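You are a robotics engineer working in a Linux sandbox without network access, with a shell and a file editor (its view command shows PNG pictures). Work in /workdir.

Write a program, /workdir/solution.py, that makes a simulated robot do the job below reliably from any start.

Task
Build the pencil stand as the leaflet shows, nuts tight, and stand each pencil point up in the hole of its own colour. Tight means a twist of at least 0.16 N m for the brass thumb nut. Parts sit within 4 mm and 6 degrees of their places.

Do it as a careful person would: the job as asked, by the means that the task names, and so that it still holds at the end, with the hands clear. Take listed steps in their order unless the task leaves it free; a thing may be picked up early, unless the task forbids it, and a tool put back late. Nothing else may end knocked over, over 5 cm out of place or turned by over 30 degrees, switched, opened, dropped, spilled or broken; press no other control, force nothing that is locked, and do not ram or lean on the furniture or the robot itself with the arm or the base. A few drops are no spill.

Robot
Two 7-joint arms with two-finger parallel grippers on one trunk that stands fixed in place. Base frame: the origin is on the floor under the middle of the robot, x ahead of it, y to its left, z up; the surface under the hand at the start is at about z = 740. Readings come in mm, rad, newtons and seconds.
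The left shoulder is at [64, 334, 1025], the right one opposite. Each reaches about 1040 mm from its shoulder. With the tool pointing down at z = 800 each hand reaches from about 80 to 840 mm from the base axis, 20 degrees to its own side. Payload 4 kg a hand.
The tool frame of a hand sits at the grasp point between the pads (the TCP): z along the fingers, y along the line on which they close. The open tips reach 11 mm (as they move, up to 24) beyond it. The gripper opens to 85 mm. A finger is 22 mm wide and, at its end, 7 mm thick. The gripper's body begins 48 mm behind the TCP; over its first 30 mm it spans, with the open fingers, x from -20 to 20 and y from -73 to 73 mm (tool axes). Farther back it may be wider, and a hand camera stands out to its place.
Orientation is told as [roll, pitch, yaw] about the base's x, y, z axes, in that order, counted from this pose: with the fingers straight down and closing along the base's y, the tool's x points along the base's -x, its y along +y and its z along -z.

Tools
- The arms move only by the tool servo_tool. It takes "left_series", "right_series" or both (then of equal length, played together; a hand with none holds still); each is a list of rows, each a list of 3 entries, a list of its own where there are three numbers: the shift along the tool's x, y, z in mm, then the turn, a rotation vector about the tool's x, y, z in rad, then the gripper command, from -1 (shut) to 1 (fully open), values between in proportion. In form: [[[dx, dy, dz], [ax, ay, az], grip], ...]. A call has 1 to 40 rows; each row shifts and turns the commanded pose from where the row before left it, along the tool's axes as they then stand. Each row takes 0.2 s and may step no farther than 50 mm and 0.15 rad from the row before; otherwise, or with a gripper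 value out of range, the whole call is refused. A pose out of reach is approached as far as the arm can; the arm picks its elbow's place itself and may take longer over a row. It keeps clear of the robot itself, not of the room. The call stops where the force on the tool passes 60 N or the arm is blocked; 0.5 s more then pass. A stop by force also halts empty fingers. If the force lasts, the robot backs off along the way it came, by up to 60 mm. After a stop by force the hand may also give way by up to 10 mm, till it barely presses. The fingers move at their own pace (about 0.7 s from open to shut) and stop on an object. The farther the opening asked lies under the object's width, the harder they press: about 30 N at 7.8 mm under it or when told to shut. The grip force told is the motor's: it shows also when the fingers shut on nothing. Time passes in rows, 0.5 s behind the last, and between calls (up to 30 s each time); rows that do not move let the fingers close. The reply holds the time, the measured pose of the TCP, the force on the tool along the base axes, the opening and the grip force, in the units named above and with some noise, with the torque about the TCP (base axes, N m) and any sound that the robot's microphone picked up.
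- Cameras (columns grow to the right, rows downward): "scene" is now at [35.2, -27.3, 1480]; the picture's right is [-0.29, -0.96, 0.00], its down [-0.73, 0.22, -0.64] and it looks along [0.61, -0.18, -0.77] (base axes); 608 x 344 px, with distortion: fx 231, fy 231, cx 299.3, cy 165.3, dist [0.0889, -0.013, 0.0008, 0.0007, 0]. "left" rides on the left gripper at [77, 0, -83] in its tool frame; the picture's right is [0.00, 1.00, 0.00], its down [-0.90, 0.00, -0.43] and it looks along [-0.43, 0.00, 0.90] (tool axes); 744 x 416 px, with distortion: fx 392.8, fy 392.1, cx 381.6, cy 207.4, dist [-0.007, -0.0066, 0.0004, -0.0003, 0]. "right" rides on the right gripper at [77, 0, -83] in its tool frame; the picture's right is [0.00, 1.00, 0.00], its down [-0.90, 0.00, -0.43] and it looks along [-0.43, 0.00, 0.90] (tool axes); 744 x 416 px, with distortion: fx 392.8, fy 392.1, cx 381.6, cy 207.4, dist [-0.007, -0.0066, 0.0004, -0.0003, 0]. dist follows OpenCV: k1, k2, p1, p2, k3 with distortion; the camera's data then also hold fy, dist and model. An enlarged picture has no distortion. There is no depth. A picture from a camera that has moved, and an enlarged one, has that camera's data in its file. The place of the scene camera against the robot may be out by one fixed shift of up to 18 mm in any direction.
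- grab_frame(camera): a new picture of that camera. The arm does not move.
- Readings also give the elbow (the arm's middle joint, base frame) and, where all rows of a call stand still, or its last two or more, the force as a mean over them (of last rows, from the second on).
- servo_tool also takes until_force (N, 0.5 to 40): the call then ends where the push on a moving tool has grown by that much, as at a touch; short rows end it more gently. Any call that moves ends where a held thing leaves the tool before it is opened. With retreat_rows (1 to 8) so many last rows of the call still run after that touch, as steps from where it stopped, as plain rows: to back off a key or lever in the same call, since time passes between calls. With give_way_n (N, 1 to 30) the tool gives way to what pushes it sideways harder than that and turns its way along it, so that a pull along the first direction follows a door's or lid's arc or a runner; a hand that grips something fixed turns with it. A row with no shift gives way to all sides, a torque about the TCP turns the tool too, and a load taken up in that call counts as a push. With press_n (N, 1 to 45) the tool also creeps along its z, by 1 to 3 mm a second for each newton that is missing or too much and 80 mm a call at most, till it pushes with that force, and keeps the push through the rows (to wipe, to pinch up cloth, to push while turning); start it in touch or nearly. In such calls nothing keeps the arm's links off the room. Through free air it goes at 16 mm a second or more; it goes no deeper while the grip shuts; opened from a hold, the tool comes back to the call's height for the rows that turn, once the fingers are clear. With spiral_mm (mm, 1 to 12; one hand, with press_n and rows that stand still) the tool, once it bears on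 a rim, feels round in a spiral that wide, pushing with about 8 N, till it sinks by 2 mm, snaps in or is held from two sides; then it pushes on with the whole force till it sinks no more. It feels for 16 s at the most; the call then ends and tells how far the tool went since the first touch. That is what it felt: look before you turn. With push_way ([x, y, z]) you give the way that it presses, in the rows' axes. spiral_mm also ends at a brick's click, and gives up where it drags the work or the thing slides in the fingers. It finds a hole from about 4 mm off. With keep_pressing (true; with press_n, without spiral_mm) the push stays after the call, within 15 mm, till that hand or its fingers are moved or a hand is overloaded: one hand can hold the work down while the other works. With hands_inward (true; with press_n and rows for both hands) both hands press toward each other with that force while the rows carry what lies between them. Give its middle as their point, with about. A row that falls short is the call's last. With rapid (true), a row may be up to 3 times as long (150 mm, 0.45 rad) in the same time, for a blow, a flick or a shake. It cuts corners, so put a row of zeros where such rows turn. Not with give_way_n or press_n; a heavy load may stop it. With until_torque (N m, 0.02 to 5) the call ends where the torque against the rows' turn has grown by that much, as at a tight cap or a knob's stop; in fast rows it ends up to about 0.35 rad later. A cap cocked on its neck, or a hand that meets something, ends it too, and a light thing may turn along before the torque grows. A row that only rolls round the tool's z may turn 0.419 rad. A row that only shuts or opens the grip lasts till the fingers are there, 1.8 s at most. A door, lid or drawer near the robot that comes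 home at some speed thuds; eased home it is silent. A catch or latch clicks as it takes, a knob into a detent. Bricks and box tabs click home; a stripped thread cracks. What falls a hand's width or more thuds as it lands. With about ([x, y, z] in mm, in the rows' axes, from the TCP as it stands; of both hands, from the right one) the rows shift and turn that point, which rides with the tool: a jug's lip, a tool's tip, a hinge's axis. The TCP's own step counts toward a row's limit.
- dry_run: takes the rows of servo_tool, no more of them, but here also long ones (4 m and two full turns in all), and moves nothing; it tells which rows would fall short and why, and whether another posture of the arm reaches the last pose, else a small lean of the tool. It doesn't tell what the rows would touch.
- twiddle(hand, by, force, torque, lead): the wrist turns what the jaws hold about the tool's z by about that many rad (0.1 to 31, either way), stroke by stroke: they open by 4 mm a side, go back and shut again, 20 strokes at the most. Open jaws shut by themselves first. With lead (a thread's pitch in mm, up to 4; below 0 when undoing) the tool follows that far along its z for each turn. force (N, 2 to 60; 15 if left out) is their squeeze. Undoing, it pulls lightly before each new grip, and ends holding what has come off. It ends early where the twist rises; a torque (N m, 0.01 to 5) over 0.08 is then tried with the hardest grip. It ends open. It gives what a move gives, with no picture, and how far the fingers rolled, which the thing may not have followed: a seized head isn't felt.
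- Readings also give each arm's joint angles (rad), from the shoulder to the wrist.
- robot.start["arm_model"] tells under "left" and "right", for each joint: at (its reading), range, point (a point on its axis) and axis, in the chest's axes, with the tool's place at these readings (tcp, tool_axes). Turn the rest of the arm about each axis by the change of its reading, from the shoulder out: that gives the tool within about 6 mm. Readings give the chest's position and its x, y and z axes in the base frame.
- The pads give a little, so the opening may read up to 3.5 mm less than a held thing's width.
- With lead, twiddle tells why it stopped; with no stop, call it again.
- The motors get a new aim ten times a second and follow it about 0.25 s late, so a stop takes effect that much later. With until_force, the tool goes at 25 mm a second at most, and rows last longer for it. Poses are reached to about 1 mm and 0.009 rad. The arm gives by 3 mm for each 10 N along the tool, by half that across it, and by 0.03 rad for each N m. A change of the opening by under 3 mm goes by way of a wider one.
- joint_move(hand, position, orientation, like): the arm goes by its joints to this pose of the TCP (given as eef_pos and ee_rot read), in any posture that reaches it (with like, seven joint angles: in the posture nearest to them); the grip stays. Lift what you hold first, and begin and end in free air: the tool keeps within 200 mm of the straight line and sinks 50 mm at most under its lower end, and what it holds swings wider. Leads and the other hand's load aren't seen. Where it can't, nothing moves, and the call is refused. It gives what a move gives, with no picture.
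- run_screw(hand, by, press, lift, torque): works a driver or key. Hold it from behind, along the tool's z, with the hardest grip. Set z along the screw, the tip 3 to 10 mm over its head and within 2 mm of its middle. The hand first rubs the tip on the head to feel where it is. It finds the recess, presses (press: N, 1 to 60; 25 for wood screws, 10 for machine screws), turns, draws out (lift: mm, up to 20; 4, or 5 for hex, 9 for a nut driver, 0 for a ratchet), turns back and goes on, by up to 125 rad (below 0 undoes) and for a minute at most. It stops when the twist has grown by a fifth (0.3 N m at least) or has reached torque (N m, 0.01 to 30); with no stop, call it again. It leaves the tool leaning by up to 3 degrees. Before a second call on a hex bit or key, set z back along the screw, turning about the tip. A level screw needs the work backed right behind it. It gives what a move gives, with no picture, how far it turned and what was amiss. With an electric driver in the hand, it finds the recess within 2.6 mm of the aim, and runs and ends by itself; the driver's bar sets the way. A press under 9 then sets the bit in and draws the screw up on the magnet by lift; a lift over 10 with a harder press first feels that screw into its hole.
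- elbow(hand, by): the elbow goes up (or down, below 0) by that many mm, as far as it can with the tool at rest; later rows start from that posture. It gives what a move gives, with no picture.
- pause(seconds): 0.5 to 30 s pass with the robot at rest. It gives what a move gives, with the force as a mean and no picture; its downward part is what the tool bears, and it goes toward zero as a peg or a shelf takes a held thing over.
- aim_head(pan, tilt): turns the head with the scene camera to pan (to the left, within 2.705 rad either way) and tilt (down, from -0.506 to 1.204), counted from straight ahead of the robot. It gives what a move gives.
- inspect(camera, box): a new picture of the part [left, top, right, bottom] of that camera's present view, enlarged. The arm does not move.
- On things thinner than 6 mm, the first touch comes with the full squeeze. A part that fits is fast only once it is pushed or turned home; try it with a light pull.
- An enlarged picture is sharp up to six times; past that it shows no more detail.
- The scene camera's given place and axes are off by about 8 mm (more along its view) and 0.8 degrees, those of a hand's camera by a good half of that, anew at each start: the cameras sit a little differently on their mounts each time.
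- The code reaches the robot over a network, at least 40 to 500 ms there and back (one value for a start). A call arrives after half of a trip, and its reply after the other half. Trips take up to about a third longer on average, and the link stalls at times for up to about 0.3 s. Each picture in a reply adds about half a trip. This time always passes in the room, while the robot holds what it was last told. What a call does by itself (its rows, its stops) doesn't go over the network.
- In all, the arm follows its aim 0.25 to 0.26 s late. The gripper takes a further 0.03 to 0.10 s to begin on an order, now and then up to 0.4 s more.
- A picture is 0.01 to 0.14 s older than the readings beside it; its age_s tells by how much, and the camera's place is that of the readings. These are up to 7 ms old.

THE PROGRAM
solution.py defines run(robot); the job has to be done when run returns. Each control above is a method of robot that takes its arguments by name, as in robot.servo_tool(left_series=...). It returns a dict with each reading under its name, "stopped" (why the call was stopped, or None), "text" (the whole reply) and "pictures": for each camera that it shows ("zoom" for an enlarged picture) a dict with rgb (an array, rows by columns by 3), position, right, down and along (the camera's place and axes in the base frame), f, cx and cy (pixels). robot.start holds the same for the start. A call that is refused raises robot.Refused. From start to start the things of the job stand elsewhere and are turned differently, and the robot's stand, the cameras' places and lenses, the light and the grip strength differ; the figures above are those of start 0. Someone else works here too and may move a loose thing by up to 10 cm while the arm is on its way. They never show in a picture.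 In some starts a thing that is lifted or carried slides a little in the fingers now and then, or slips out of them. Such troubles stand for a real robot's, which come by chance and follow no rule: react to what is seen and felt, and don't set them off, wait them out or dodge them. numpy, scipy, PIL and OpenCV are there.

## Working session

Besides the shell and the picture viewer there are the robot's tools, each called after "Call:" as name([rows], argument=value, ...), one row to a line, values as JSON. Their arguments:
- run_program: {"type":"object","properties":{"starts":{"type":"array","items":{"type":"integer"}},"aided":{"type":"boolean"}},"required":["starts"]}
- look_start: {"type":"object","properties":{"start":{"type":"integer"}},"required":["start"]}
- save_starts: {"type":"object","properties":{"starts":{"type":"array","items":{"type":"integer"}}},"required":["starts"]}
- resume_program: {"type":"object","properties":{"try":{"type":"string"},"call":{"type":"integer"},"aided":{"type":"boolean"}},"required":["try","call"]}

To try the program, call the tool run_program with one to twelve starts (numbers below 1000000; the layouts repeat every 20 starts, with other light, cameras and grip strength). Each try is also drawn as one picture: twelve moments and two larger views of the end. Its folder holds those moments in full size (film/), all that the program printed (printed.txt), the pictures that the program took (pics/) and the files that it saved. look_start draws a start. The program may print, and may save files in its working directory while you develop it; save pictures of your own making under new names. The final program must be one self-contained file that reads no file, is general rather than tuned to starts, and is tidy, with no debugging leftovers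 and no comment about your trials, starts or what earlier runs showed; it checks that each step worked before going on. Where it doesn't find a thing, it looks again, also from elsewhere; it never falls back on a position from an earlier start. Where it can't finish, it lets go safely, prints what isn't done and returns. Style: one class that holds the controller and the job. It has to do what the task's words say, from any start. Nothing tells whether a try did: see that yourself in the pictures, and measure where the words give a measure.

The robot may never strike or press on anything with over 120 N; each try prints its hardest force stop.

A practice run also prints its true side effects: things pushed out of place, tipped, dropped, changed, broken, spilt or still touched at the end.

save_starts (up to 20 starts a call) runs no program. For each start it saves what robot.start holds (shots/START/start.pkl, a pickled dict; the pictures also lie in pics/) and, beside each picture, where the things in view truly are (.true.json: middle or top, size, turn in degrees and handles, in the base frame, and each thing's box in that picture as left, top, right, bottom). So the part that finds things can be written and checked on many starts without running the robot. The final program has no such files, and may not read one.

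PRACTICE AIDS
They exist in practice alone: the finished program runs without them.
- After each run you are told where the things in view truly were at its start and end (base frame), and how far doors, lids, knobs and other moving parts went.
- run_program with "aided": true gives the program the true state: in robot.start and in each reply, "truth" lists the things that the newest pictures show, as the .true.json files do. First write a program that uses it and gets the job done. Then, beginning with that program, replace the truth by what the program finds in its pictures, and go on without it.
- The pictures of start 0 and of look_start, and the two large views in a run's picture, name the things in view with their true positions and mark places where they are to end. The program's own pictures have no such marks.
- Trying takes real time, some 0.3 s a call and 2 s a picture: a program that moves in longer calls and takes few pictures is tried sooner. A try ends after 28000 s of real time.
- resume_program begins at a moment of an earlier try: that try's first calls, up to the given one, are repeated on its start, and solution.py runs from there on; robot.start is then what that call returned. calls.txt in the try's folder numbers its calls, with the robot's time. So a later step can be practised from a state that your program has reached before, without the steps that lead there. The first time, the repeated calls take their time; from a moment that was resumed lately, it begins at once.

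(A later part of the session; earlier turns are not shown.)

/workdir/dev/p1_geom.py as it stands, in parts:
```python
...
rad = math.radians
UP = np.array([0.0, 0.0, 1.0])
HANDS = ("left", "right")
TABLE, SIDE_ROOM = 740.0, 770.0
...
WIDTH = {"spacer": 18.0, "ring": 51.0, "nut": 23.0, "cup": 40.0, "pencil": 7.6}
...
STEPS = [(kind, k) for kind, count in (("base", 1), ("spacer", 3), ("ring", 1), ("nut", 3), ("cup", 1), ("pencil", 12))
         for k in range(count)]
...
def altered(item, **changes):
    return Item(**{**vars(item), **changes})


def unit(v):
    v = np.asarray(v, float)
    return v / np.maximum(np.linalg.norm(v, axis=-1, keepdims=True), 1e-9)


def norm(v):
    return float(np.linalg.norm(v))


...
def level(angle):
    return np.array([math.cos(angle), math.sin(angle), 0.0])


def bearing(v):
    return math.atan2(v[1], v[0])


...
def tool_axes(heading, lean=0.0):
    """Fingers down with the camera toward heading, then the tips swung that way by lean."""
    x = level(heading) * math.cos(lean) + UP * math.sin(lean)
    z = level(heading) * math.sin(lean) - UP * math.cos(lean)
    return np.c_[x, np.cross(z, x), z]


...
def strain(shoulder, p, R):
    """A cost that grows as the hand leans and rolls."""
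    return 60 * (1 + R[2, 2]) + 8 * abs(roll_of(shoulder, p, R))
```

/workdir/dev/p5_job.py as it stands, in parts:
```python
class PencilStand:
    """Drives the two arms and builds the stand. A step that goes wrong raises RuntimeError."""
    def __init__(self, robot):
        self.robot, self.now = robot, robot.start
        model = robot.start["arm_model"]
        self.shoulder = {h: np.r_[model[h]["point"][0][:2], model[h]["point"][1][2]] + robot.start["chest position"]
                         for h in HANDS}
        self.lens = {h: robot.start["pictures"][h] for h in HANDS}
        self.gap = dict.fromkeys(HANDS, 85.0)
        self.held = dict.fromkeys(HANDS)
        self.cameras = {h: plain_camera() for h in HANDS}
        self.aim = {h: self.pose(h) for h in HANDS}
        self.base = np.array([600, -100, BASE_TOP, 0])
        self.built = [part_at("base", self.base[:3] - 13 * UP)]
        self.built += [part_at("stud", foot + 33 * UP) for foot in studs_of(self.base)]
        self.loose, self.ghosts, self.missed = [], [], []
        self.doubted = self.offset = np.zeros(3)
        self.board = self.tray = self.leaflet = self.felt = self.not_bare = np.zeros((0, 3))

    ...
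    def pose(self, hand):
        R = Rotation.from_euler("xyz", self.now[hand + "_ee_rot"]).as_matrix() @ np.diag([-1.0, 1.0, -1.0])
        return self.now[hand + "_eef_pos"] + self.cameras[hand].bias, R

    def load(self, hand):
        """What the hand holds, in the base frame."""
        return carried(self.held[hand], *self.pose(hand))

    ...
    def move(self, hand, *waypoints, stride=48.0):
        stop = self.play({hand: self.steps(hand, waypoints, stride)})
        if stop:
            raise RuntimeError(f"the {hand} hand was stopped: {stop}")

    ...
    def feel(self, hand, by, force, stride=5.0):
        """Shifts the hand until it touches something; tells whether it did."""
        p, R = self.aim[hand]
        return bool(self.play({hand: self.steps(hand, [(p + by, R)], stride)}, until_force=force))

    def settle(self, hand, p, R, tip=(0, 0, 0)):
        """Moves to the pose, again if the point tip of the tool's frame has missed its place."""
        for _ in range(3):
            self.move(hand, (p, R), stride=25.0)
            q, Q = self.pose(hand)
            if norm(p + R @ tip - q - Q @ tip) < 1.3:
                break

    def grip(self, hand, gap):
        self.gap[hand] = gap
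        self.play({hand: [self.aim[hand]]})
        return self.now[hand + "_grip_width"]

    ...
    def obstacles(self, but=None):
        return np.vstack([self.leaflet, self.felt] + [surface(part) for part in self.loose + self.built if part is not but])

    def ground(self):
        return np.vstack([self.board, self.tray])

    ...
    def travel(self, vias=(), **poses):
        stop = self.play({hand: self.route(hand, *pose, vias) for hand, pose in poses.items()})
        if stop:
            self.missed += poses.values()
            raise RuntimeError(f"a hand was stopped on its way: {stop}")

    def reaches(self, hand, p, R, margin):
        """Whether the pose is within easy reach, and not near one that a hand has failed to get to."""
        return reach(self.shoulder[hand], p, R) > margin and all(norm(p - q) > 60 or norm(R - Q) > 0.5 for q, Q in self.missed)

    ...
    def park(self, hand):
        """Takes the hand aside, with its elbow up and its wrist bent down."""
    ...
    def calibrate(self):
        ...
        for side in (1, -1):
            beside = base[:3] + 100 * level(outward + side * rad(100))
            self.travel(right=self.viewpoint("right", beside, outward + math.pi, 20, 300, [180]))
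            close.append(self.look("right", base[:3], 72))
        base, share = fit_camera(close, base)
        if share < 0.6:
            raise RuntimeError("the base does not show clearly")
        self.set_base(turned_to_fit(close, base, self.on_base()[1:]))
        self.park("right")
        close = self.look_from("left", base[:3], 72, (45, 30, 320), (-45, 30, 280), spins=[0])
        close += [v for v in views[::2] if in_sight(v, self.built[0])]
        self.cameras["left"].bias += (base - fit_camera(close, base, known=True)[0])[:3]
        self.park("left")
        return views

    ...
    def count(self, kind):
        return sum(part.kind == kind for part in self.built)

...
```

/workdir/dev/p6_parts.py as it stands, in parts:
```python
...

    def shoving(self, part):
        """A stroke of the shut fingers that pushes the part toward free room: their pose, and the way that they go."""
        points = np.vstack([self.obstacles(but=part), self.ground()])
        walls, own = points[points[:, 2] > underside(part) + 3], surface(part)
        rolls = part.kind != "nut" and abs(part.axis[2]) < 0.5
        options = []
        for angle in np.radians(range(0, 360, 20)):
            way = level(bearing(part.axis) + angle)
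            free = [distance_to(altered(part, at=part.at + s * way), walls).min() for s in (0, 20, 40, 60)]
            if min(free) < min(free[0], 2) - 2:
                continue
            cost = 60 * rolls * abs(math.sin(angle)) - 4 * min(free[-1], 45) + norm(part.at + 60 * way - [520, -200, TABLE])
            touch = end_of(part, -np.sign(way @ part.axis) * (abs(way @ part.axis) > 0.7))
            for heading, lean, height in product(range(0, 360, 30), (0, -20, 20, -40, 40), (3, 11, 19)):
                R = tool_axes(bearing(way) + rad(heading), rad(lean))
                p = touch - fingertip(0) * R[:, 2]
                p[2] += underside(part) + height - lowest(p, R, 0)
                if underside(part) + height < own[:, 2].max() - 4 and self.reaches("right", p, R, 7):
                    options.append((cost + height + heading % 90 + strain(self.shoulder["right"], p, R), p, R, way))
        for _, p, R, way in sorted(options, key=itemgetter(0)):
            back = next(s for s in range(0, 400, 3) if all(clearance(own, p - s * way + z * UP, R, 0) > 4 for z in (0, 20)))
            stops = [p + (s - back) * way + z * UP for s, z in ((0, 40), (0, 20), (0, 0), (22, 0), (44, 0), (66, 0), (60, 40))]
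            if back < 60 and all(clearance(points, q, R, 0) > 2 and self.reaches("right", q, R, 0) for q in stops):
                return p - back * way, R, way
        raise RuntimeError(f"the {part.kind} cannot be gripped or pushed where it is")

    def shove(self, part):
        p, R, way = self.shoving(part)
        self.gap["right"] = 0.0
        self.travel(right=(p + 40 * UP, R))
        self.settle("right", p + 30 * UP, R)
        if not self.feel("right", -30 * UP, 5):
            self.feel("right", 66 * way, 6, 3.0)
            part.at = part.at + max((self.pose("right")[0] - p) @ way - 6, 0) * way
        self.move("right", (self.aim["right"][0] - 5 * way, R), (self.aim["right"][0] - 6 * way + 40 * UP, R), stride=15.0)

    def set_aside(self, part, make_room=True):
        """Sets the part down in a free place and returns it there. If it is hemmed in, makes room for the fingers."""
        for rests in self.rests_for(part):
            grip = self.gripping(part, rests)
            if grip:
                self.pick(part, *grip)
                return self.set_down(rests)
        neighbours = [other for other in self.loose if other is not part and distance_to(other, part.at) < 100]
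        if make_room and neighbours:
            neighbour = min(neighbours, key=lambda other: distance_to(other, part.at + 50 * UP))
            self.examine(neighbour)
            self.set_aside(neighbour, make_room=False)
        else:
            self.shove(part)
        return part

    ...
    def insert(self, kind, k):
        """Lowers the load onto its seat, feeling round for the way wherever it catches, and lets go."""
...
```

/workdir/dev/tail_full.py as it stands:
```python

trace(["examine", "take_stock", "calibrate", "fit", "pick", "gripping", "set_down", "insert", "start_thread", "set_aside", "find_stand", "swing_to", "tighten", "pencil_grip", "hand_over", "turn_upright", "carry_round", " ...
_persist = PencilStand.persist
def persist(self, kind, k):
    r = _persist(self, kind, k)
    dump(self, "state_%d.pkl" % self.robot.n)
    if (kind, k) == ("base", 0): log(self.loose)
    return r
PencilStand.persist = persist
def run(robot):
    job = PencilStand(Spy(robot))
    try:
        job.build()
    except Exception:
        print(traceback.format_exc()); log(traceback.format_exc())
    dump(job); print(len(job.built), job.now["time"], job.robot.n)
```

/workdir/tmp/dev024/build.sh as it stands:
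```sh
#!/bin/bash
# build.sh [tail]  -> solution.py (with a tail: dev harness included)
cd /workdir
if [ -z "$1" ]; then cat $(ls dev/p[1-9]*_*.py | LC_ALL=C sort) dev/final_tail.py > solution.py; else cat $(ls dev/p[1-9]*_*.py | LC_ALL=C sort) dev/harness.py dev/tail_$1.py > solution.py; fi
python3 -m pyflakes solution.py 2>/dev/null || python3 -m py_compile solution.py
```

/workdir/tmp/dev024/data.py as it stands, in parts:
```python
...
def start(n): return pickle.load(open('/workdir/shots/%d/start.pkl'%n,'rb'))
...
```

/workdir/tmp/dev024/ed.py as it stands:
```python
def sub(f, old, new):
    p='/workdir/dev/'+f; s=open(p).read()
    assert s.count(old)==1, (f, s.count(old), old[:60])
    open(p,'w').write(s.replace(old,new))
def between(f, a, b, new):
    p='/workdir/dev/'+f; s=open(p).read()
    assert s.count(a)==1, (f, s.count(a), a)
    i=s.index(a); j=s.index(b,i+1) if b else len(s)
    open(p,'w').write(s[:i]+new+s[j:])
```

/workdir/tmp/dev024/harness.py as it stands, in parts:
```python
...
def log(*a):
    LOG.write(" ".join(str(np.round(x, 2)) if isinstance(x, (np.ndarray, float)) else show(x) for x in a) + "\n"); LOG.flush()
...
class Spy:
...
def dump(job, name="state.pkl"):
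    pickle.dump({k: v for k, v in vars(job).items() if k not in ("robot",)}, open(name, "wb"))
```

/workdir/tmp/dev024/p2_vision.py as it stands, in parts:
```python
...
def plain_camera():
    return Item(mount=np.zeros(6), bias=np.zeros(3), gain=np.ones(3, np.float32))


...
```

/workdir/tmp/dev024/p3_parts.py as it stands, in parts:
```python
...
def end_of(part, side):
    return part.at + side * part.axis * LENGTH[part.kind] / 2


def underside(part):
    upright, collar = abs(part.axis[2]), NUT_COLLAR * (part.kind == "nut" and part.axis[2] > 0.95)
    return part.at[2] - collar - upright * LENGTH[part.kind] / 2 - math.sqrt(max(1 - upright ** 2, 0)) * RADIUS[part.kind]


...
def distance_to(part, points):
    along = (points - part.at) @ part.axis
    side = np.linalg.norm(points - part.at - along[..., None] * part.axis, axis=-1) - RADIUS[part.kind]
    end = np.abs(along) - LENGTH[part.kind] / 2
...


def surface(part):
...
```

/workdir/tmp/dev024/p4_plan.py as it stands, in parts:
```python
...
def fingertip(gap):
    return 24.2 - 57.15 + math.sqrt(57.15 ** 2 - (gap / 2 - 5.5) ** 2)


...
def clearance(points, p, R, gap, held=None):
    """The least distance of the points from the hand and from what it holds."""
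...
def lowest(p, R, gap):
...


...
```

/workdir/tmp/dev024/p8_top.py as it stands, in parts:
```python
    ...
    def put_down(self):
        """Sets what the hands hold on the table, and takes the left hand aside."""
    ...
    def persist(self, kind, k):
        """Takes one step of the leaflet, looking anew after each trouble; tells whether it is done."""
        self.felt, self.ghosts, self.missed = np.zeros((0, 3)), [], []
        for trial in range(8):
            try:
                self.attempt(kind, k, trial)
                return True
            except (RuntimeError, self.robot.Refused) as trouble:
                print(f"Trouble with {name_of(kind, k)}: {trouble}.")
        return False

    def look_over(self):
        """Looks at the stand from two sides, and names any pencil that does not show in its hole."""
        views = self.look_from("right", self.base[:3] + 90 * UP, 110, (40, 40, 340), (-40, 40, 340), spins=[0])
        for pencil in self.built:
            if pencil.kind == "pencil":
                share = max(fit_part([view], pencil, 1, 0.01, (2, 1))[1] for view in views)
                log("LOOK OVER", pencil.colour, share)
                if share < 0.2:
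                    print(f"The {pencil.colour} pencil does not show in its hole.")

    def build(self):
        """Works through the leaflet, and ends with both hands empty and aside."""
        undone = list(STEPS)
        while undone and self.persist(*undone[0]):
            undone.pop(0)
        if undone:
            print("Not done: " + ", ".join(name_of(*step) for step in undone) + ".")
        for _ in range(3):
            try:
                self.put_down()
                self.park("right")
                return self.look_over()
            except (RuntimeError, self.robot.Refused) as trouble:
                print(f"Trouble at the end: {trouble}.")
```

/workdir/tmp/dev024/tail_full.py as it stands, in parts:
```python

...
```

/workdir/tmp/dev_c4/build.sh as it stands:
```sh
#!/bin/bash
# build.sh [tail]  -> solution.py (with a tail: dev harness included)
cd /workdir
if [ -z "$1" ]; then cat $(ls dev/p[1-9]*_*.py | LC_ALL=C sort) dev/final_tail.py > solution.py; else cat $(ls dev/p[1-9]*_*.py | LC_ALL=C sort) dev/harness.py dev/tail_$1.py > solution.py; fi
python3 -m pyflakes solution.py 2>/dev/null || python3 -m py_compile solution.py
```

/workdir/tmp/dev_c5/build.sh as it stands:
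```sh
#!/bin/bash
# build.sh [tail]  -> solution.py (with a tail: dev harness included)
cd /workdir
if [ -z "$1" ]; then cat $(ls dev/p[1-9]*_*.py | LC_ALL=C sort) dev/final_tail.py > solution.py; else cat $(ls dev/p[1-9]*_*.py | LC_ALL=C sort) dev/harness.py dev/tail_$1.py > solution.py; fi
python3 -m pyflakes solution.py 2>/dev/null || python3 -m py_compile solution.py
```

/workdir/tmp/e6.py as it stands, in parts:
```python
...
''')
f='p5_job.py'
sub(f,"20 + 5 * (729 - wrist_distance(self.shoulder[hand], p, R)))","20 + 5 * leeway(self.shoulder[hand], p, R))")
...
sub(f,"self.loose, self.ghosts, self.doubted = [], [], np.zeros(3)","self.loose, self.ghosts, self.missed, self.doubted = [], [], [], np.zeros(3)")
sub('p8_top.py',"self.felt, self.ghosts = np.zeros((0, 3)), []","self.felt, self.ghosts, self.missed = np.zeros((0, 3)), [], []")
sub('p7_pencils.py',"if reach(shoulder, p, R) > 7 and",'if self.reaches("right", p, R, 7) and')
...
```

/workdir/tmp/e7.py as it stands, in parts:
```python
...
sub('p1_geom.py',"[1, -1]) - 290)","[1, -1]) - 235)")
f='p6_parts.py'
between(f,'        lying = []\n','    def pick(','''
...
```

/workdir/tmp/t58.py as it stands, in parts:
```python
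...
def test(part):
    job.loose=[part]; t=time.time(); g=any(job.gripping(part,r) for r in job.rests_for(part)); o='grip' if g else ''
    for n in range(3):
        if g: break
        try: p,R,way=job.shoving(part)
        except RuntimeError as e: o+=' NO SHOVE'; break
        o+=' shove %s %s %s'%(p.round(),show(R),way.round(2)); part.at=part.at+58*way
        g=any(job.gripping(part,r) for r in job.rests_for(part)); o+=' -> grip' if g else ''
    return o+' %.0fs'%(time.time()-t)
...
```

```bash
cd /workdir; cat dev/tail_resume.py; cat dev/tail_flip.py; ls runs/024_start71/*.pkl; grep -n -E '^(!|> attempt)' runs/024_start71/log.txt | tail -40 | cut -c1-160; grep -n -B6 -A3 'cup slipped' runs/024_start71/log.txt | head -30 | cut -c1-330
```

```text
exec(open("/workdir/dev/tail_full.py").read().split("def run(robot)")[0])
import glob, re, json
def restored(robot):
    key = "right p=%s" % robot.start["right_eef_pos"]; t = "t=%.1f " % robot.start["time"]
    for f in sorted(glob.glob("/workdir/runs/*/log.txt")):
        for l in open(f):
            if t in l and key in l:
                call, run = int(re.match(r"\s+#(\d+)", l)[1]), f[:-8]
                n = max(int(g.split("_")[-1][:-4]) for g in glob.glob(run + "/state_*.pkl") if int(g.split("_")[-1][:-4]) <= call)
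                job = PencilStand.__new__(PencilStand)
                vars(job).update(ghosts=[], missed=[], doubted=np.zeros(3))
                vars(job).update(pickle.load(open("%s/state_%d.pkl" % (run, n), "rb")))
                job.robot = Spy(robot); job.now = robot.start
                job.aim = {h: job.pose(h) for h in HANDS}; job.gap = {h: min(job.now[h + "_grip_width"], 85.0) for h in HANDS}
                print("resumed", run, call, n)
                return job, n == call
def run(robot):
    job, clean = restored(robot)
    conf = json.load(open("/workdir/tmp/resume.json"))
    try:
        exec(conf.get("before", ""))
        steps = [s for s in STEPS[1:] if job.count(s[0]) <= s[1]][:conf.get("steps", 99)]
        if not clean or conf.get("retry"):
            job.loose = [p for p in job.loose if p.kind != steps[0][0]]
            first = job.attempt
            job.attempt = lambda kind, k, trial: first(kind, k, trial + ((kind, k) == steps[0]))
            globals()["dump"] = lambda job, name="state.pkl": pickle.dump({k: v for k, v in vars(job).items() if k not in ("robot", "attempt")}, open(name, "wb"))
        STEPS[:] = steps
        job.build()
    except Exception:
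        print(traceback.format_exc()); log(traceback.format_exc())
    dump(job); print(len(job.built), job.now["time"], job.robot.n)

exec(open("/workdir/dev/tail_full.py").read().split("def run(robot)")[0])
def retry(job, kind, k):
    job.felt, job.ghosts = np.zeros((0, 3)), []
    for trial in range(1, 6):
        try:
            job.attempt(kind, k, trial); print("done", kind, trial); return True
        except RuntimeError as e: print("Trouble", kind, e)
def run(robot):
    global collar_down
    job = PencilStand(Spy(robot)); rng = np.random.default_rng(int(robot.start["pictures"]["scene"]["rgb"].sum()))
    try:
        job.persist("base", 0); job.clear_base()
        print("stock", [p.kind for p in job.loose])
        try:
            honest = collar_down
            nut = min([p for p in job.loose if p.kind == "nut"], key=lambda p: norm(p.at - job.base[:3]))
            collar_down = lambda v, n: altered(n, axis=-honest(v, n).axis)
            for _ in range(4):
                job.examine(nut); print("lie", show(nut))
                if nut.axis[2] > 0.9: break
                nut = job.set_aside(nut)
            collar_down = honest
            for _ in range(5):
                job.examine(nut); print("true", show(nut))
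                if nut.axis[2] > 0.9: break
                nut = job.set_aside(nut)
        except RuntimeError as e:
            print("flip trouble", e); collar_down = honest; job.put_down()
        job.examine(nut); job.fetch("nut", job.seats("nut", 0))
        p, R = job.aim["right"]; spot = np.array([rng.uniform(300, 420), rng.uniform(-600, -300), 830]); print("drop at", spot.round())
        job.travel(right=(spot, tool_axes(0))); job.withdraw("right", 40)
        job.park("right"); job.search("nut", np.array([600, -200, 800]), 0); print("found", show(job.loose[-1]))
        job.park("right")
    except Exception:
        print(traceback.format_exc()); log(traceback.format_exc())
    dump(job); print(len(job.built), job.now["time"], job.robot.n)
runs/024_start71/state.pkl
runs/024_start71/state_100.pkl
runs/024_start71/state_124.pkl
runs/024_start71/state_149.pkl
runs/024_start71/state_173.pkl
runs/024_start71/state_25.pkl
runs/024_start71/state_378.pkl
runs/024_start71/state_44.pkl
runs/024_start71/state_63.pkl
runs/024_start71/state_82.pkl
1:> attempt [base, 0, 0] 
52:> attempt [spacer, 0, 0] 
99:> attempt [spacer, 1, 0] 
146:> attempt [spacer, 2, 0] 
193:> attempt [ring, 0, 0] 
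238:> attempt [nut, 0, 0] 
301:> attempt [nut, 1, 0] 
366:> attempt [nut, 2, 0] 
429:> attempt [cup, 0, 0] 
468:! insert the cup slipped out of the right hand
469:! fit the cup slipped out of the right hand
470:! attempt the cup slipped out of the right hand
471:> attempt [cup, 0, 1] 
531:! set_aside the cup cannot be gripped where it is
532:! fit the cup cannot be gripped where it is
533:! attempt the cup cannot be gripped where it is
534:> attempt [cup, 0, 2] 
594:! set_aside the cup cannot be gripped where it is
595:! fit the cup cannot be gripped where it is
596:! attempt the cup cannot be gripped where it is
597:> attempt [cup, 0, 3] 
657:! set_aside the cup cannot be gripped where it is
658:! fit the cup cannot be gripped where it is
659:! attempt the cup cannot be gripped where it is
660:> attempt [cup, 0, 4] 
720:! set_aside the cup cannot be gripped where it is
721:! fit the cup cannot be gripped where it is
722:! attempt the cup cannot be gripped where it is
723:> attempt [cup, 0, 5] 
783:! set_aside the cup cannot be gripped where it is
784:! fit the cup cannot be gripped where it is
785:! attempt the cup cannot be gripped where it is
786:> attempt [cup, 0, 6] 
846:! set_aside the cup cannot be gripped where it is
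847:! fit the cup cannot be gripped where it is
848:! attempt the cup cannot be gripped where it is
849:> attempt [cup, 0, 7] 
909:! set_aside the cup cannot be gripped where it is
910:! fit the cup cannot be gripped where it is
911:! attempt the cup cannot be gripped where it is
462-HELD <cup [-0.1  0.  52.6] [-0.    -0.002 -1.   ] 0.85>
463-> insert [cup, 0] 
464-  #188 t=840.9 servo_tool {'right_series': 10} right p=[715.7, -183.3, 863.3] F=[-0.7, 0.4, 1.9] T=[-0.02, 0.03, -0.01] w=0.1 ff=20.5 j=[0.4, 1.1, 0.6, 0.8, -0.5, 1.4, 0.1] {'stopped': 'stopped in row 1 (right hand): the held thing left the tool; the commanded pose is now the measured one', 'stopped in row 1 (right hand)': '
465-      miss [201.06  55.65 -68.1 ] [  0.65  -3.99 -20.94]
466-  #189 t=842.4 servo_tool {'right_series': 1} right p=[715.0, -183.5, 861.1] F=[0.0, 0.7, 0.3] T=[-0.03, 0.0, -0.01] w=47.9 ff=0.0 j=[0.4, 1.1, 0.6, 0.8, -0.5, 1.4, 0.1] 
467-      miss [-0.7 -0.2 -2.2] [-2.89  5.62 -0.  ]
468:! insert the cup slipped out of the right hand
469:! fit the cup slipped out of the right hand
470:! attempt the cup slipped out of the right hand
471-> attempt [cup, 0, 1] 
472-> put_down [] 
473-  #190 t=844.0 servo_tool {'left_series': 1} left p=[500.8, 550.8, 1060.6] F=[0.3, 0.4, 0.3] T=[-0.01, 0.03, -0.01] w=84.8 ff=0.1 j=[-1.0, 0.6, -1.0, 1.3, 0.4, 1.4, 0.3] 
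```

```bash
cd /workdir; cat > tmp/e1.py <<'E'
import sys; sys.path.insert(0,'/workdir/dev')
from ed import *
between('p6_parts.py','    def shoving(self, part):','    def set_aside(', '''    def shoving(self, part):
        """A stroke of the shut fingers that pushes the part toward free room: their pose, and the shift that they make."""
        points = np.vstack([self.obstacles(but=part), self.ground()])
        walls, own, shoulder = points[points[:, 2] > underside(part) + 3], surface(part), self.shoulder["right"]
        rolls = part.kind != "nut" and abs(part.axis[2]) < 0.5
        options = []
        for angle, length in product(np.radians(range(0, 360, 20)), (60, 120)):
            way = level(bearing(part.axis) + angle)
            free = [distance_to(altered(part, at=part.at + s * way), walls).min() for s in range(0, length + 1, 20)]
            if min(free) < min(free[0], 2) - 2:
                continue
            cost = 60 * rolls * abs(math.sin(angle)) - 6 * min(free[-1], 45) + 0.3 * length
            cost += 0.5 * norm(part.at + length * way - [520, -200, TABLE])
            touch = end_of(part, -np.sign(way @ part.axis) * (abs(way @ part.axis) > 0.7))
            for heading, lean, height, aside in product(range(0, 360, 45), (0, -20, 20, -40, 40), (3, 11, 19), (0, -7, 7)):
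                R = tool_axes(bearing(way) + rad(heading), rad(lean))
                p = touch + aside * np.cross(UP, way) - fingertip(0) * R[:, 2]
                p[2] += underside(part) + height - lowest(p, R, 0)
                if underside(part) + height < own[:, 2].max() - 4 and self.reaches("right", p, R, 7):
                    options.append((cost + height + heading % 90 + 3 * abs(aside) + strain(shoulder, p, R), p, R, way, length))
        for _, p, R, way, length in sorted(options, key=itemgetter(0)):
            p = p - way * next(s for s in range(0, 400, 3) if all(clearance(own, p - s * way + z * UP, R, 0) > 4 for z in (0, 20)))
            stops = [p + 40 * UP, p + 20 * UP, p + length * way + 40 * UP] + [p + s * way for s in range(0, length + 1, 20)]
            if norm(p - part.at) < 110 and all(clearance(points, q, R, 0) > 2 and self.reaches("right", q, R, 0) for q in stops):
                return p, R, length * way
        raise RuntimeError(f"the {part.kind} cannot be gripped or pushed where it is")

    def shove(self, part):
        p, R, stroke = self.shoving(part)
        way, self.gap["right"] = unit(stroke), 0.0
        self.travel(right=(p + 40 * UP, R))
        self.settle("right", p + 30 * UP, R)
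        if not self.feel("right", -30 * UP, 5):
            self.feel("right", stroke, 6, 3.0)
            part.at = part.at + max((self.pose("right")[0] - p) @ way - 6, 0) * way
        self.move("right", (self.aim["right"][0] - 5 * way, R), (self.aim["right"][0] - 6 * way + 40 * UP, R), stride=15.0)

''')
sub('p5_job.py','''        self.cameras = {h: plain_camera() for h in HANDS}
        self.travel(left=(np.array([480''','''        self.cameras = {h: plain_camera() for h in HANDS}
        for hand in filter(self.flipped, HANDS):
            self.park(hand)
        self.travel(left=(np.array([480''')
sub('p8_top.py','110, (40, 40, 340), (-40, 40, 340), spins=[0])','110, (65, 35, 340), (-65, 35, 340))')
sub('p8_top.py','''                self.park("right")
                return self.look_over()''','''                self.look_over()
                return self.park("right")''')
E
cat dev/ed.py; python3 tmp/e1.py; dev/build.sh full; sed -i 's/part.at=part.at+58\*way/part.at=part.at+way-6*unit(way)/' tmp/t58.py; timeout 550 python3 tmp/t58.py
```

```text
def sub(f, old, new):
    p='/workdir/dev/'+f; s=open(p).read()
    assert s.count(old)==1, (f, s.count(old), old[:60])
    open(p,'w').write(s.replace(old,new))
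def between(f, a, b, new):
    p='/workdir/dev/'+f; s=open(p).read()
    assert s.count(a)==1, (f, s.count(a), a)
    i=s.index(a); j=s.index(b,i+1) if b else len(s)
    open(p,'w').write(s[:i]+new+s[j:])
[<cup [ 618.8 -272.8  760.9] [-0.312  0.95  -0.015] 0.78>]
 shove [ 621. -341.  783.] R(z=[ 0. -0. -1.],x=[ 0.93 -0.37  0.  ]) [22.29 55.71  0.  ] -> grip 12s
cup 0  shove [ 583. -309.  767.] R(z=[ 0. -0. -1.],x=[ 0.77 -0.64  0.  ]) [38.57 45.96  0.  ] -> grip 16s
cup 90  shove [ 587. -148.  767.] R(z=[ 0.  0. -1.],x=[0. 1. 0.]) [-120.    0.    0.] -> grip 3s
cup 180  shove [ 434. -313.  767.] R(z=[ 0.  0. -1.],x=[0.94 0.34 0.  ]) [-41.04 112.76   0.  ] -> grip 10s
cup -90  shove [ 579. -322.  783.] R(z=[ 0. -0. -1.],x=[ 0.34 -0.94  0.  ]) [-112.76  -41.04    0.  ] -> grip 3s
spacer 0  shove [ 593. -290.  769.] R(z=[-0.26  0.22 -0.94],x=[ 0.72 -0.6  -0.34]) [38.57 45.96  0.  ] -> grip 7s
spacer 90  shove [ 560. -143.  768.] R(z=[-0.   -0.64 -0.77],x=[ 0.    0.77 -0.64]) [-120.    0.    0.] -> grip 3s
spacer 180  shove [ 426. -184.  768.] R(z=[ 0.27 -0.58 -0.77],x=[-0.32  0.69 -0.64]) [-20.52 -56.38   0.  ] -> grip 24s
spacer -90  shove [ 551. -335.  777.] R(z=[ 0.    0.34 -0.94],x=[-0.   -0.94 -0.34]) [-120.    0.    0.] -> grip 4s
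cup board grip 0s
cup tray grip 0s
spacer board  shove [504.  68. 775.] R(z=[ 0.  0. -1.],x=[0.64 0.77 0.  ]) [-77.13 -91.93   0.  ] -> grip 4s
spacer tray grip 0s
```

```bash
cd /workdir; cat runs/0{18,20,24,25}_*/printed.txt | grep Trouble | sed 's/Trouble with //; s/[0-9]:/:/; s/the [a-z]* pencil/pencil/g' | cut -c1-90 | sort | uniq -c | sort -rn | head -40; for f in runs/0{18,20,24,25}_*/log.txt; do grep -H -m3 'held thing left' $f | sed 's/F=.*held thing left/ LEFT/' | cut -c1-140; done
```

```text
     16 pencil: the pencil has moved.
     15 Trouble at the end: a hand was stopped on its way: right hand out of reach, approached as 
     13 nut : the nut slipped out of the right hand.
     11 cup : no cup is to be seen.
     10 nut : the fingers did not close on the nut.
      9 ring : the ring is not where it was.
      8 nut : the nut is not where it was.
      7 pencil: pencil is not to be seen.
      7 nut : the nut cannot be gripped where it is.
      7 cup : the cup cannot be gripped where it is.
      7 base : a hand was stopped on its way: right hand out of reach, approached as far as the ar
      5 ring : the ring slipped out of the right hand.
      4 ring : the ring did not go home.
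      4 ring : no ring is to be seen.
      4 nut : the nut did not take its thread.
      4 nut : the nut did not get tight.
      4 nut : no nut is to be seen.
      3 spacer : the spacer did not go home.
      3 cup : the cup slipped out of the right hand.
      3 cup : the cup is not where it was.
      2 spacer : the spacer is not where it was.
      2 nut : the nut has moved.
      1 spacer : the spacer slipped out of the right hand.
      1 spacer : no spacer is to be seen.
      1 spacer : a hand was stopped on its way: right hand out of reach, approached as far as the 
      1 ring : the ring has moved.
      1 ring : the right hand was stopped: stopped in row 1 (right hand): the force on the tool pa
      1 pencil: the fingers did not close on the pencil.
      1 pencil: pencil did not go into its pocket.
      1 pencil: it found no way there; nothing moved.
      1 pencil: a finger touched something beside the pencil.
      1 nut : a hand was stopped on its way: stopped in row 1 (right hand): the held thing left th
      1 nut : a finger touched something beside the nut.
      1 cup : the cup cannot be seated in this grip.
      1 cup : a hand was stopped on its way: stopped in row 1 (right hand): the held thing left th
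runs/018_start0/log.txt:  #115 t=273.6 servo_tool {'left_series': 3} left p=[420.3, 520.6, 1082.2]  LEFT the tool; the commanded pose is now
runs/018_start0/log.txt:! put_down a hand was stopped on its way: stopped in row 1 (right hand): the held thing left the tool; the commanded
runs/018_start0/log.txt:! attempt a hand was stopped on its way: stopped in row 1 (right hand): the held thing left the tool; the commanded 
runs/018_start28/log.txt:  #169 t=919.0 servo_tool {'left_series': 1} left p=[419.6, 521.2, 1081.2]  LEFT the tool; the commanded pose is no
runs/018_start28/log.txt:! put_down a hand was stopped on its way: stopped in row 1 (right hand): the held thing left the tool; the commande
runs/018_start28/log.txt:! attempt a hand was stopped on its way: stopped in row 1 (right hand): the held thing left the tool; the commanded
runs/018_start35/log.txt:  #90 t=215.7 servo_tool {'right_series': 12} right p=[615.2, 126.9, 809.1]  LEFT the tool; the commanded pose is n
runs/018_start38/log.txt:  #136 t=479.3 servo_tool {'right_series': 9} right p=[711.7, -15.6, 795.4]  LEFT the tool; the commanded pose is n
runs/020_start42/log.txt:  #103 t=227.6 servo_tool {'right_series': 9} right p=[660.7, -57.5, 824.6]  LEFT the tool; the commanded pose is n
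runs/020_start45/log.txt:  #110 t=259.9 servo_tool {'right_series': 10} right p=[649.7, -116.6, 867.4]  LEFT the tool; the commanded pose is
runs/020_start45/log.txt:  #329 t=1218.8 servo_tool {'right_series': 8} right p=[614.9, -191.3, 957.3]  LEFT the tool; the commanded pose is
runs/020_start49/log.txt:  #135 t=462.4 servo_tool {'right_series': 12} right p=[454.0, 56.2, 831.0]  LEFT the tool; the commanded pose is n
runs/020_start51/log.txt:  #138 t=505.9 servo_tool {'right_series': 9} right p=[647.1, -127.5, 807.3]  LEFT the tool; the commanded pose is 
runs/020_start54/log.txt:  #112 t=264.1 servo_tool {'right_series': 8} right p=[507.9, -39.5, 812.1]  LEFT the tool; the commanded pose is n
runs/020_start55/log.txt:  #129 t=350.6 servo_tool {'right_series': 15} right p=[635.7, -23.2, 870.8]  LEFT the tool; the commanded pose is 
runs/024_start60/log.txt:  #59 t=126.2 servo_tool {'right_series': 9} right p=[758.7, -36.2, 846.8]  LEFT the tool; the commanded pose is no
runs/024_start60/log.txt:  #180 t=380.5 servo_tool {'right_series': 16} right p=[354.7, 87.5, 866.9]  LEFT the tool; the commanded pose is n
runs/024_start61/log.txt:  #121 t=274.8 servo_tool {'right_series': 6} right p=[680.6, -188.8, 876.1]  LEFT the tool; the commanded pose is 
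runs/024_start68/log.txt:  #149 t=466.1 servo_tool {'right_series': 9} right p=[617.2, -212.0, 871.7]  LEFT the tool; the commanded pose is 
runs/024_start70/log.txt:  #102 t=221.4 servo_tool {'right_series': 10} right p=[621.3, -196.5, 863.4]  LEFT the tool; the commanded pose is
runs/024_start70/log.txt:  #174 t=392.5 servo_tool {'right_series': 10} right p=[509.3, -86.8, 876.3]  LEFT the tool; the commanded pose is 
runs/024_start70/log.txt:  #283 t=788.4 servo_tool {'right_series': 9} right p=[546.0, -202.8, 868.6]  LEFT the tool; the commanded pose is 
runs/024_start71/log.txt:  #188 t=840.9 servo_tool {'right_series': 10} right p=[715.7, -183.3, 863.3]  LEFT the tool; the commanded pose is
```

```bash
cd /workdir; cat > dev/tail_chaos.py <<'E'

exec(open("/workdir/dev/tail_full.py").read().split("def run(robot)")[0])
_play = PencilStand.play
CH = {"armed": False}
def play(self, paths, **options):
    held = self.held["right"]
    if CH["armed"] and held and list(paths) == ["right"] and len(paths["right"]) >= 5 and not options:
        CH["armed"] = False
        n = int(CH["rng"].integers(1, len(paths["right"])))
        _play(self, {"right": paths["right"][:n]})
        log("DROP", self.load("right")); print("drop", held.kind, self.load("right").at.round())
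        self.held["right"] = None
        self.grip("right", WIDTH[held.kind] + 8)
        raise RuntimeError(f"the {held.kind} slipped out of the right hand (test)")
    return _play(self, paths, **options)
PencilStand.play = play
def run(robot):
    job = PencilStand(Spy(robot)); rng = CH["rng"] = np.random.default_rng(int(robot.start["pictures"]["scene"]["rgb"].sum()))
    try:
        s = int(rng.integers(3))
        plan = [("base", 0, False)] + [("spacer", k, k == s) for k in range(3)] + [("ring", 0, True), ("nut", 0, True), ("cup", 0, True)]
        plan += [("pencil", int(rng.integers(8)), True), ("pencil", int(rng.integers(8, 10)), True), ("pencil", int(rng.integers(10, 12)), True)]
        for kind, k, drop in plan:
            CH["armed"] = drop
            if kind == "pencil":
                job.built = [p for p in job.built if p.kind != "pencil" or True]
                job.count = lambda kind, job=job: 0 if kind == "pencil" else PencilStand.count(job, kind)
                globals()["dump"] = lambda job, name="state.pkl": pickle.dump({k: v for k, v in vars(job).items() if k not in ("robot", "count")}, open(name, "wb"))
            if not job.persist(kind, k):
                print("FAILED", kind, k)
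                if kind in ("base", "spacer", "ring"): break
                with suppress(RuntimeError): job.put_down()
                job.loose = [p for p in job.loose if p.kind != "pencil"]
        CH["armed"] = False
        STEPS[:] = []
        job.build()
    except Exception:
        print(traceback.format_exc()); log(traceback.format_exc())
    dump(job); print(len(job.built), job.now["time"], job.robot.n)
E
sed -i 's/"gauge", "shoving"\]/"gauge", "shoving", "shove"]/' dev/tail_full.py; dev/build.sh chaos
```

```text
(no output)
```

Call:
run_program(starts=[60,61,62,63,64,65,66,67,68,69,70,71])

```text
start 60: the program ran to its end; ended at 2620 s after 1137 calls; force stops 0; side effects: none; picture: runs/026_start60/film.png
truly, at the start (base frame, mm): stone stand base middle [612.0, -210.0, 786.0], turned -90.0 degrees; walnut spacer middle [656.0, 45.0, 773.0], turned 45.0 degrees; walnut spacer middle [766.0, -33.0, 765.0], turned -27.0 degrees; walnut spacer middle [650.0, -94.0, 765.0], turned -180.0 degrees; colour wheel ring middle [630.0, 168.0, 764.0], turned -15.0 degrees; teal brush cup middle [796.0, 99.0, 782.0], turned 91.0 degrees; signal red pencil middle [682.0, -507.0, 760.0], turned 175.0 degrees; bright orange pencil middle [694.0, -383.0, 760.0], turned 175.0 degrees; canary yellow pencil middle [679.0, -582.0, 760.0], turned -5.0 degrees; meadow green pencil middle [688.0, -432.0, 760.0], turned 175.0 degrees; lake teal pencil middle [699.0, -333.0, 760.0], turned 175.0 degrees; true blue pencil middle [684.0, -532.0, 760.0], turned -5.0 degrees; royal purple pencil middle [686.0, -457.0, 760.0], turned 175.0 degrees; lotus pink pencil middle [675.0, -607.0, 760.0], turned 175.0 degrees; chalk white pencil middle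 [694.0, -408.0, 760.0], turned 175.0 degrees; mist grey pencil middle [677.0, -557.0, 760.0], turned 175.0 degrees
truly, at the end (base frame, mm): stone stand base middle [614.0, -211.0, 786.0], turned -90.0 degrees; walnut spacer middle [623.0, -176.0, 791.0], turned 42.0 degrees; walnut spacer middle [580.0, -220.0, 791.0], turned -59.0 degrees; walnut spacer middle [640.0, -236.0, 791.0], turned 166.0 degrees; colour wheel ring middle [615.0, -211.0, 820.0], turned 150.0 degrees; teal brush cup middle [616.0, -210.0, 808.0], turned 45.0 degrees; signal red pencil middle [682.0, -507.0, 760.0], turned 175.0 degrees; bright orange pencil middle [559.0, -212.0, 843.0], turned -126.0 degrees; canary yellow pencil middle [490.0, -559.0, 744.0], turned 11.0 degrees; meadow green pencil middle [688.0, -432.0, 760.0], turned 175.0 degrees; lake teal pencil middle [699.0, -333.0, 760.0], turned 175.0 degrees; true blue pencil middle [683.0, -532.0, 760.0], turned -5.0 degrees; royal purple pencil middle [686.0, -457.0, 760.0], turned 175.0 degrees; lotus pink pencil middle [671.0, -210.0, 843.0], turned -134.0 degrees; chalk white pencil middle [593.0, -344.0, 756.0], turned -175.0 degrees; mist grey pencil middle [677.0, -557.0, 760.0], turned 175.0 degrees
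drop spacer [642. -43. 868.]
Trouble with spacer 3: the spacer slipped out of the right hand (test).
drop ring [583. -91. 848.]
Trouble with ring 1: the ring slipped out of the right hand (test).
Trouble with ring 1: the ring slipped out of the right hand.
drop nut [ 566. -199.  853.]
Trouble with nut 1: the nut slipped out of the right hand (test).
drop cup [681. -99. 879.]
Trouble with cup 1: the cup slipped out of the right hand (test).
Trouble with cup 1: the cup cannot be seated in this grip.
drop pencil [ 491. -559.  835.]
Trouble with the yellow pencil: the pencil slipped out of the right hand (test).
drop pencil [ 498. -357.  929.]
Trouble with the white pencil: the pencil slipped out of the right hand (test).
drop pencil [ 552. -282.  928.]
Trouble with the black pencil: the pencil slipped out of the right hand (test).
Trouble with the black pencil: the black pencil is not to be seen.
Trouble with the black pencil: the black pencil is not to be seen.
Trouble with the black pencil: the black pencil is not to be seen.
Trouble with the black pencil: the black pencil is not to be seen.
Trouble with the black pencil: the black pencil is not to be seen.
Trouble with the black pencil: the black pencil is not to be seen.
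Trouble with the black pencil: the black pencil is not to be seen.
FAILED pencil 10
12 2620.1 1137

start 61: the program ran to its end; ended at 2740 s after 1007 calls; force stops 0; side effects: none; picture: runs/026_start61/film.png
truly, at the start (base frame, mm): stone stand base middle [649.0, -204.0, 786.0], turned 175.0 degrees; walnut spacer middle [471.0, -41.0, 748.0], turned -80.0 degrees; walnut spacer middle [549.0, 1.0, 773.0], turned -136.0 degrees; walnut spacer middle [579.0, -69.0, 773.0], turned -17.0 degrees; colour wheel ring middle [589.0, 161.0, 764.0], turned -15.0 degrees; teal brush cup middle [433.0, 80.0, 782.0], turned -147.0 degrees; signal red pencil middle [599.0, -525.0, 760.0], turned 178.0 degrees; bright orange pencil middle [606.0, -400.0, 760.0], turned 178.0 degrees; canary yellow pencil middle [601.0, -600.0, 760.0], turned -2.0 degrees; meadow green pencil middle [602.0, -450.0, 760.0], turned 178.0 degrees; lake teal pencil middle [607.0, -350.0, 760.0], turned 178.0 degrees; true blue pencil middle [603.0, -550.0, 760.0], turned -2.0 degrees; royal purple pencil middle [601.0, -475.0, 760.0], turned 178.0 degrees; lotus pink pencil middle [598.0, -625.0, 760.0], turned 178.0 degrees; chalk white pencil middle [607.0, -425.0, 760.0], turned 178.0 degrees; mist grey pencil middle [598.0, -575.0, 760.0], turned 178.0 degrees
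truly, at the end (base frame, mm): stone stand base middle [652.0, -209.0, 786.0], turned 174.0 degrees; walnut spacer middle [646.0, -174.0, 791.0], turned 150.0 degrees; walnut spacer middle [624.0, -231.0, 791.0], turned -160.0 degrees; walnut spacer middle [684.0, -221.0, 791.0], turned -30.0 degrees; colour wheel ring middle [651.0, -208.0, 820.0], turned 54.0 degrees; teal brush cup middle [651.0, -208.0, 808.0], turned 176.0 degrees; signal red pencil middle [599.0, -520.0, 760.0], turned 178.0 degrees; bright orange pencil middle [605.0, -396.0, 760.0], turned 178.0 degrees; canary yellow pencil middle [601.0, -595.0, 760.0], turned -2.0 degrees; meadow green pencil middle [602.0, -445.0, 760.0], turned 178.0 degrees; lake teal pencil middle [607.0, -346.0, 760.0], turned 178.0 degrees; true blue pencil middle [603.0, -546.0, 760.0], turned -2.0 degrees; royal purple pencil middle [696.0, -241.0, 843.0], turned -19.0 degrees; lotus pink pencil middle [598.0, -620.0, 760.0], turned 178.0 degrees; chalk white pencil middle [619.0, -254.0, 843.0], turned -34.0 degrees; mist grey pencil middle [358.0, -149.0, 744.0], turned -117.0 degrees
drop spacer [506. -63. 870.]
Trouble with spacer 3: the spacer slipped out of the right hand (test).
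drop ring [ 639. -122.  851.]
Trouble with ring 1: the ring slipped out of the right hand (test).
Trouble with nut 1: the nut is not where it was.
Trouble with nut 1: the nut slipped out of the right hand.
drop cup [434.  78. 844.]
Trouble with cup 1: the cup slipped out of the right hand (test).
drop pencil [ 602. -473.  833.]
Trouble with the purple pencil: the pencil slipped out of the right hand (test).
drop pencil [ 584. -273.  928.]
Trouble with the grey pencil: the pencil slipped out of the right hand (test).
drop pencil [ 566. -247.  929.]
Trouble with the black pencil: the pencil slipped out of the right hand (test).
Trouble with the black pencil: the black pencil is not to be seen.
Trouble with the black pencil: the black pencil is not to be seen.
Trouble with the black pencil: the black pencil is not to be seen.
Trouble with the black pencil: the black pencil is not to be seen.
Trouble with the black pencil: the black pencil is not to be seen.
Trouble with the black pencil: the black pencil is not to be seen.
Trouble with the black pencil: the black pencil is not to be seen.
FAILED pencil 10
Trouble at the end: a hand was stopped on its way: right hand out of reach, approached as far as the arm can.
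12 2739.9 1007

start 62: the program ran to its end; ended at 921 s after 428 calls; force stops 0; side effects: none; picture: runs/026_start62/film.png
truly, at the start (base frame, mm): stone stand base middle [579.0, -179.0, 786.0], turned -87.0 degrees; walnut spacer middle [470.0, 154.0, 765.0], turned -121.0 degrees; walnut spacer middle [750.0, -9.0, 765.0], turned 2.0 degrees; walnut spacer middle [707.0, -120.0, 765.0], turned -72.0 degrees; colour wheel ring middle [588.0, 160.0, 764.0], turned -15.0 degrees; teal brush cup middle [713.0, 53.0, 782.0], turned 94.0 degrees; signal red pencil middle [606.0, -495.0, 760.0], turned -178.0 degrees; bright orange pencil middle [603.0, -370.0, 760.0], turned -178.0 degrees; canary yellow pencil middle [613.0, -570.0, 760.0], turned 2.0 degrees; meadow green pencil middle [603.0, -420.0, 760.0], turned -178.0 degrees; lake teal pencil middle [601.0, -320.0, 760.0], turned -178.0 degrees; true blue pencil middle [611.0, -520.0, 760.0], turned 2.0 degrees; royal purple pencil middle [604.0, -445.0, 760.0], turned -178.0 degrees; lotus pink pencil middle [612.0, -595.0, 760.0], turned -178.0 degrees; chalk white pencil middle [606.0, -395.0, 760.0], turned -178.0 degrees; mist grey pencil middle [608.0, -545.0, 760.0], turned -178.0 degrees
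truly, at the end (base frame, mm): stone stand base middle [401.0, -6.0, 786.0], turned -67.0 degrees; walnut spacer middle [396.0, 30.0, 791.0], turned -98.0 degrees; walnut spacer middle [373.0, -28.0, 791.0], turned -11.0 degrees; walnut spacer middle [434.0, -20.0, 791.0], turned -72.0 degrees; colour wheel ring middle [408.0, -359.0, 744.0], turned -60.0 degrees; teal brush cup middle [713.0, 53.0, 782.0], turned 94.0 degrees; signal red pencil middle [606.0, -495.0, 760.0], turned -178.0 degrees; bright orange pencil middle [603.0, -370.0, 760.0], turned -178.0 degrees; canary yellow pencil middle [613.0, -570.0, 760.0], turned 2.0 degrees; meadow green pencil middle [603.0, -420.0, 760.0], turned -178.0 degrees; lake teal pencil middle [601.0, -320.0, 760.0], turned -178.0 degrees; true blue pencil middle [611.0, -520.0, 760.0], turned 2.0 degrees; royal purple pencil middle [604.0, -445.0, 760.0], turned -178.0 degrees; lotus pink pencil middle [612.0, -595.0, 760.0], turned -178.0 degrees; chalk white pencil middle [606.0, -395.0, 760.0], turned -178.0 degrees; mist grey pencil middle [608.0, -545.0, 760.0], turned -178.0 degrees
drop spacer [520.  26. 867.]
Trouble with spacer 3: the spacer slipped out of the right hand (test).
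drop ring [ 580. -137.  847.]
Trouble with ring 1: the ring slipped out of the right hand (test).
Trouble with ring 1: the ring slipped out of the right hand.
Trouble with ring 1: the ring did not go home.
Trouble with ring 1: the ring did not go home.
Trouble with ring 1: the ring did not go home.
Trouble with ring 1: the ring did not go home.
Trouble with ring 1: the ring did not go home.
Trouble with ring 1: the ring did not go home.
FAILED ring 0
7 920.6 428

start 63: the program ran to its end; ended at 1268 s after 507 calls; force stops 0; side effects: none; picture: runs/026_start63/film.png
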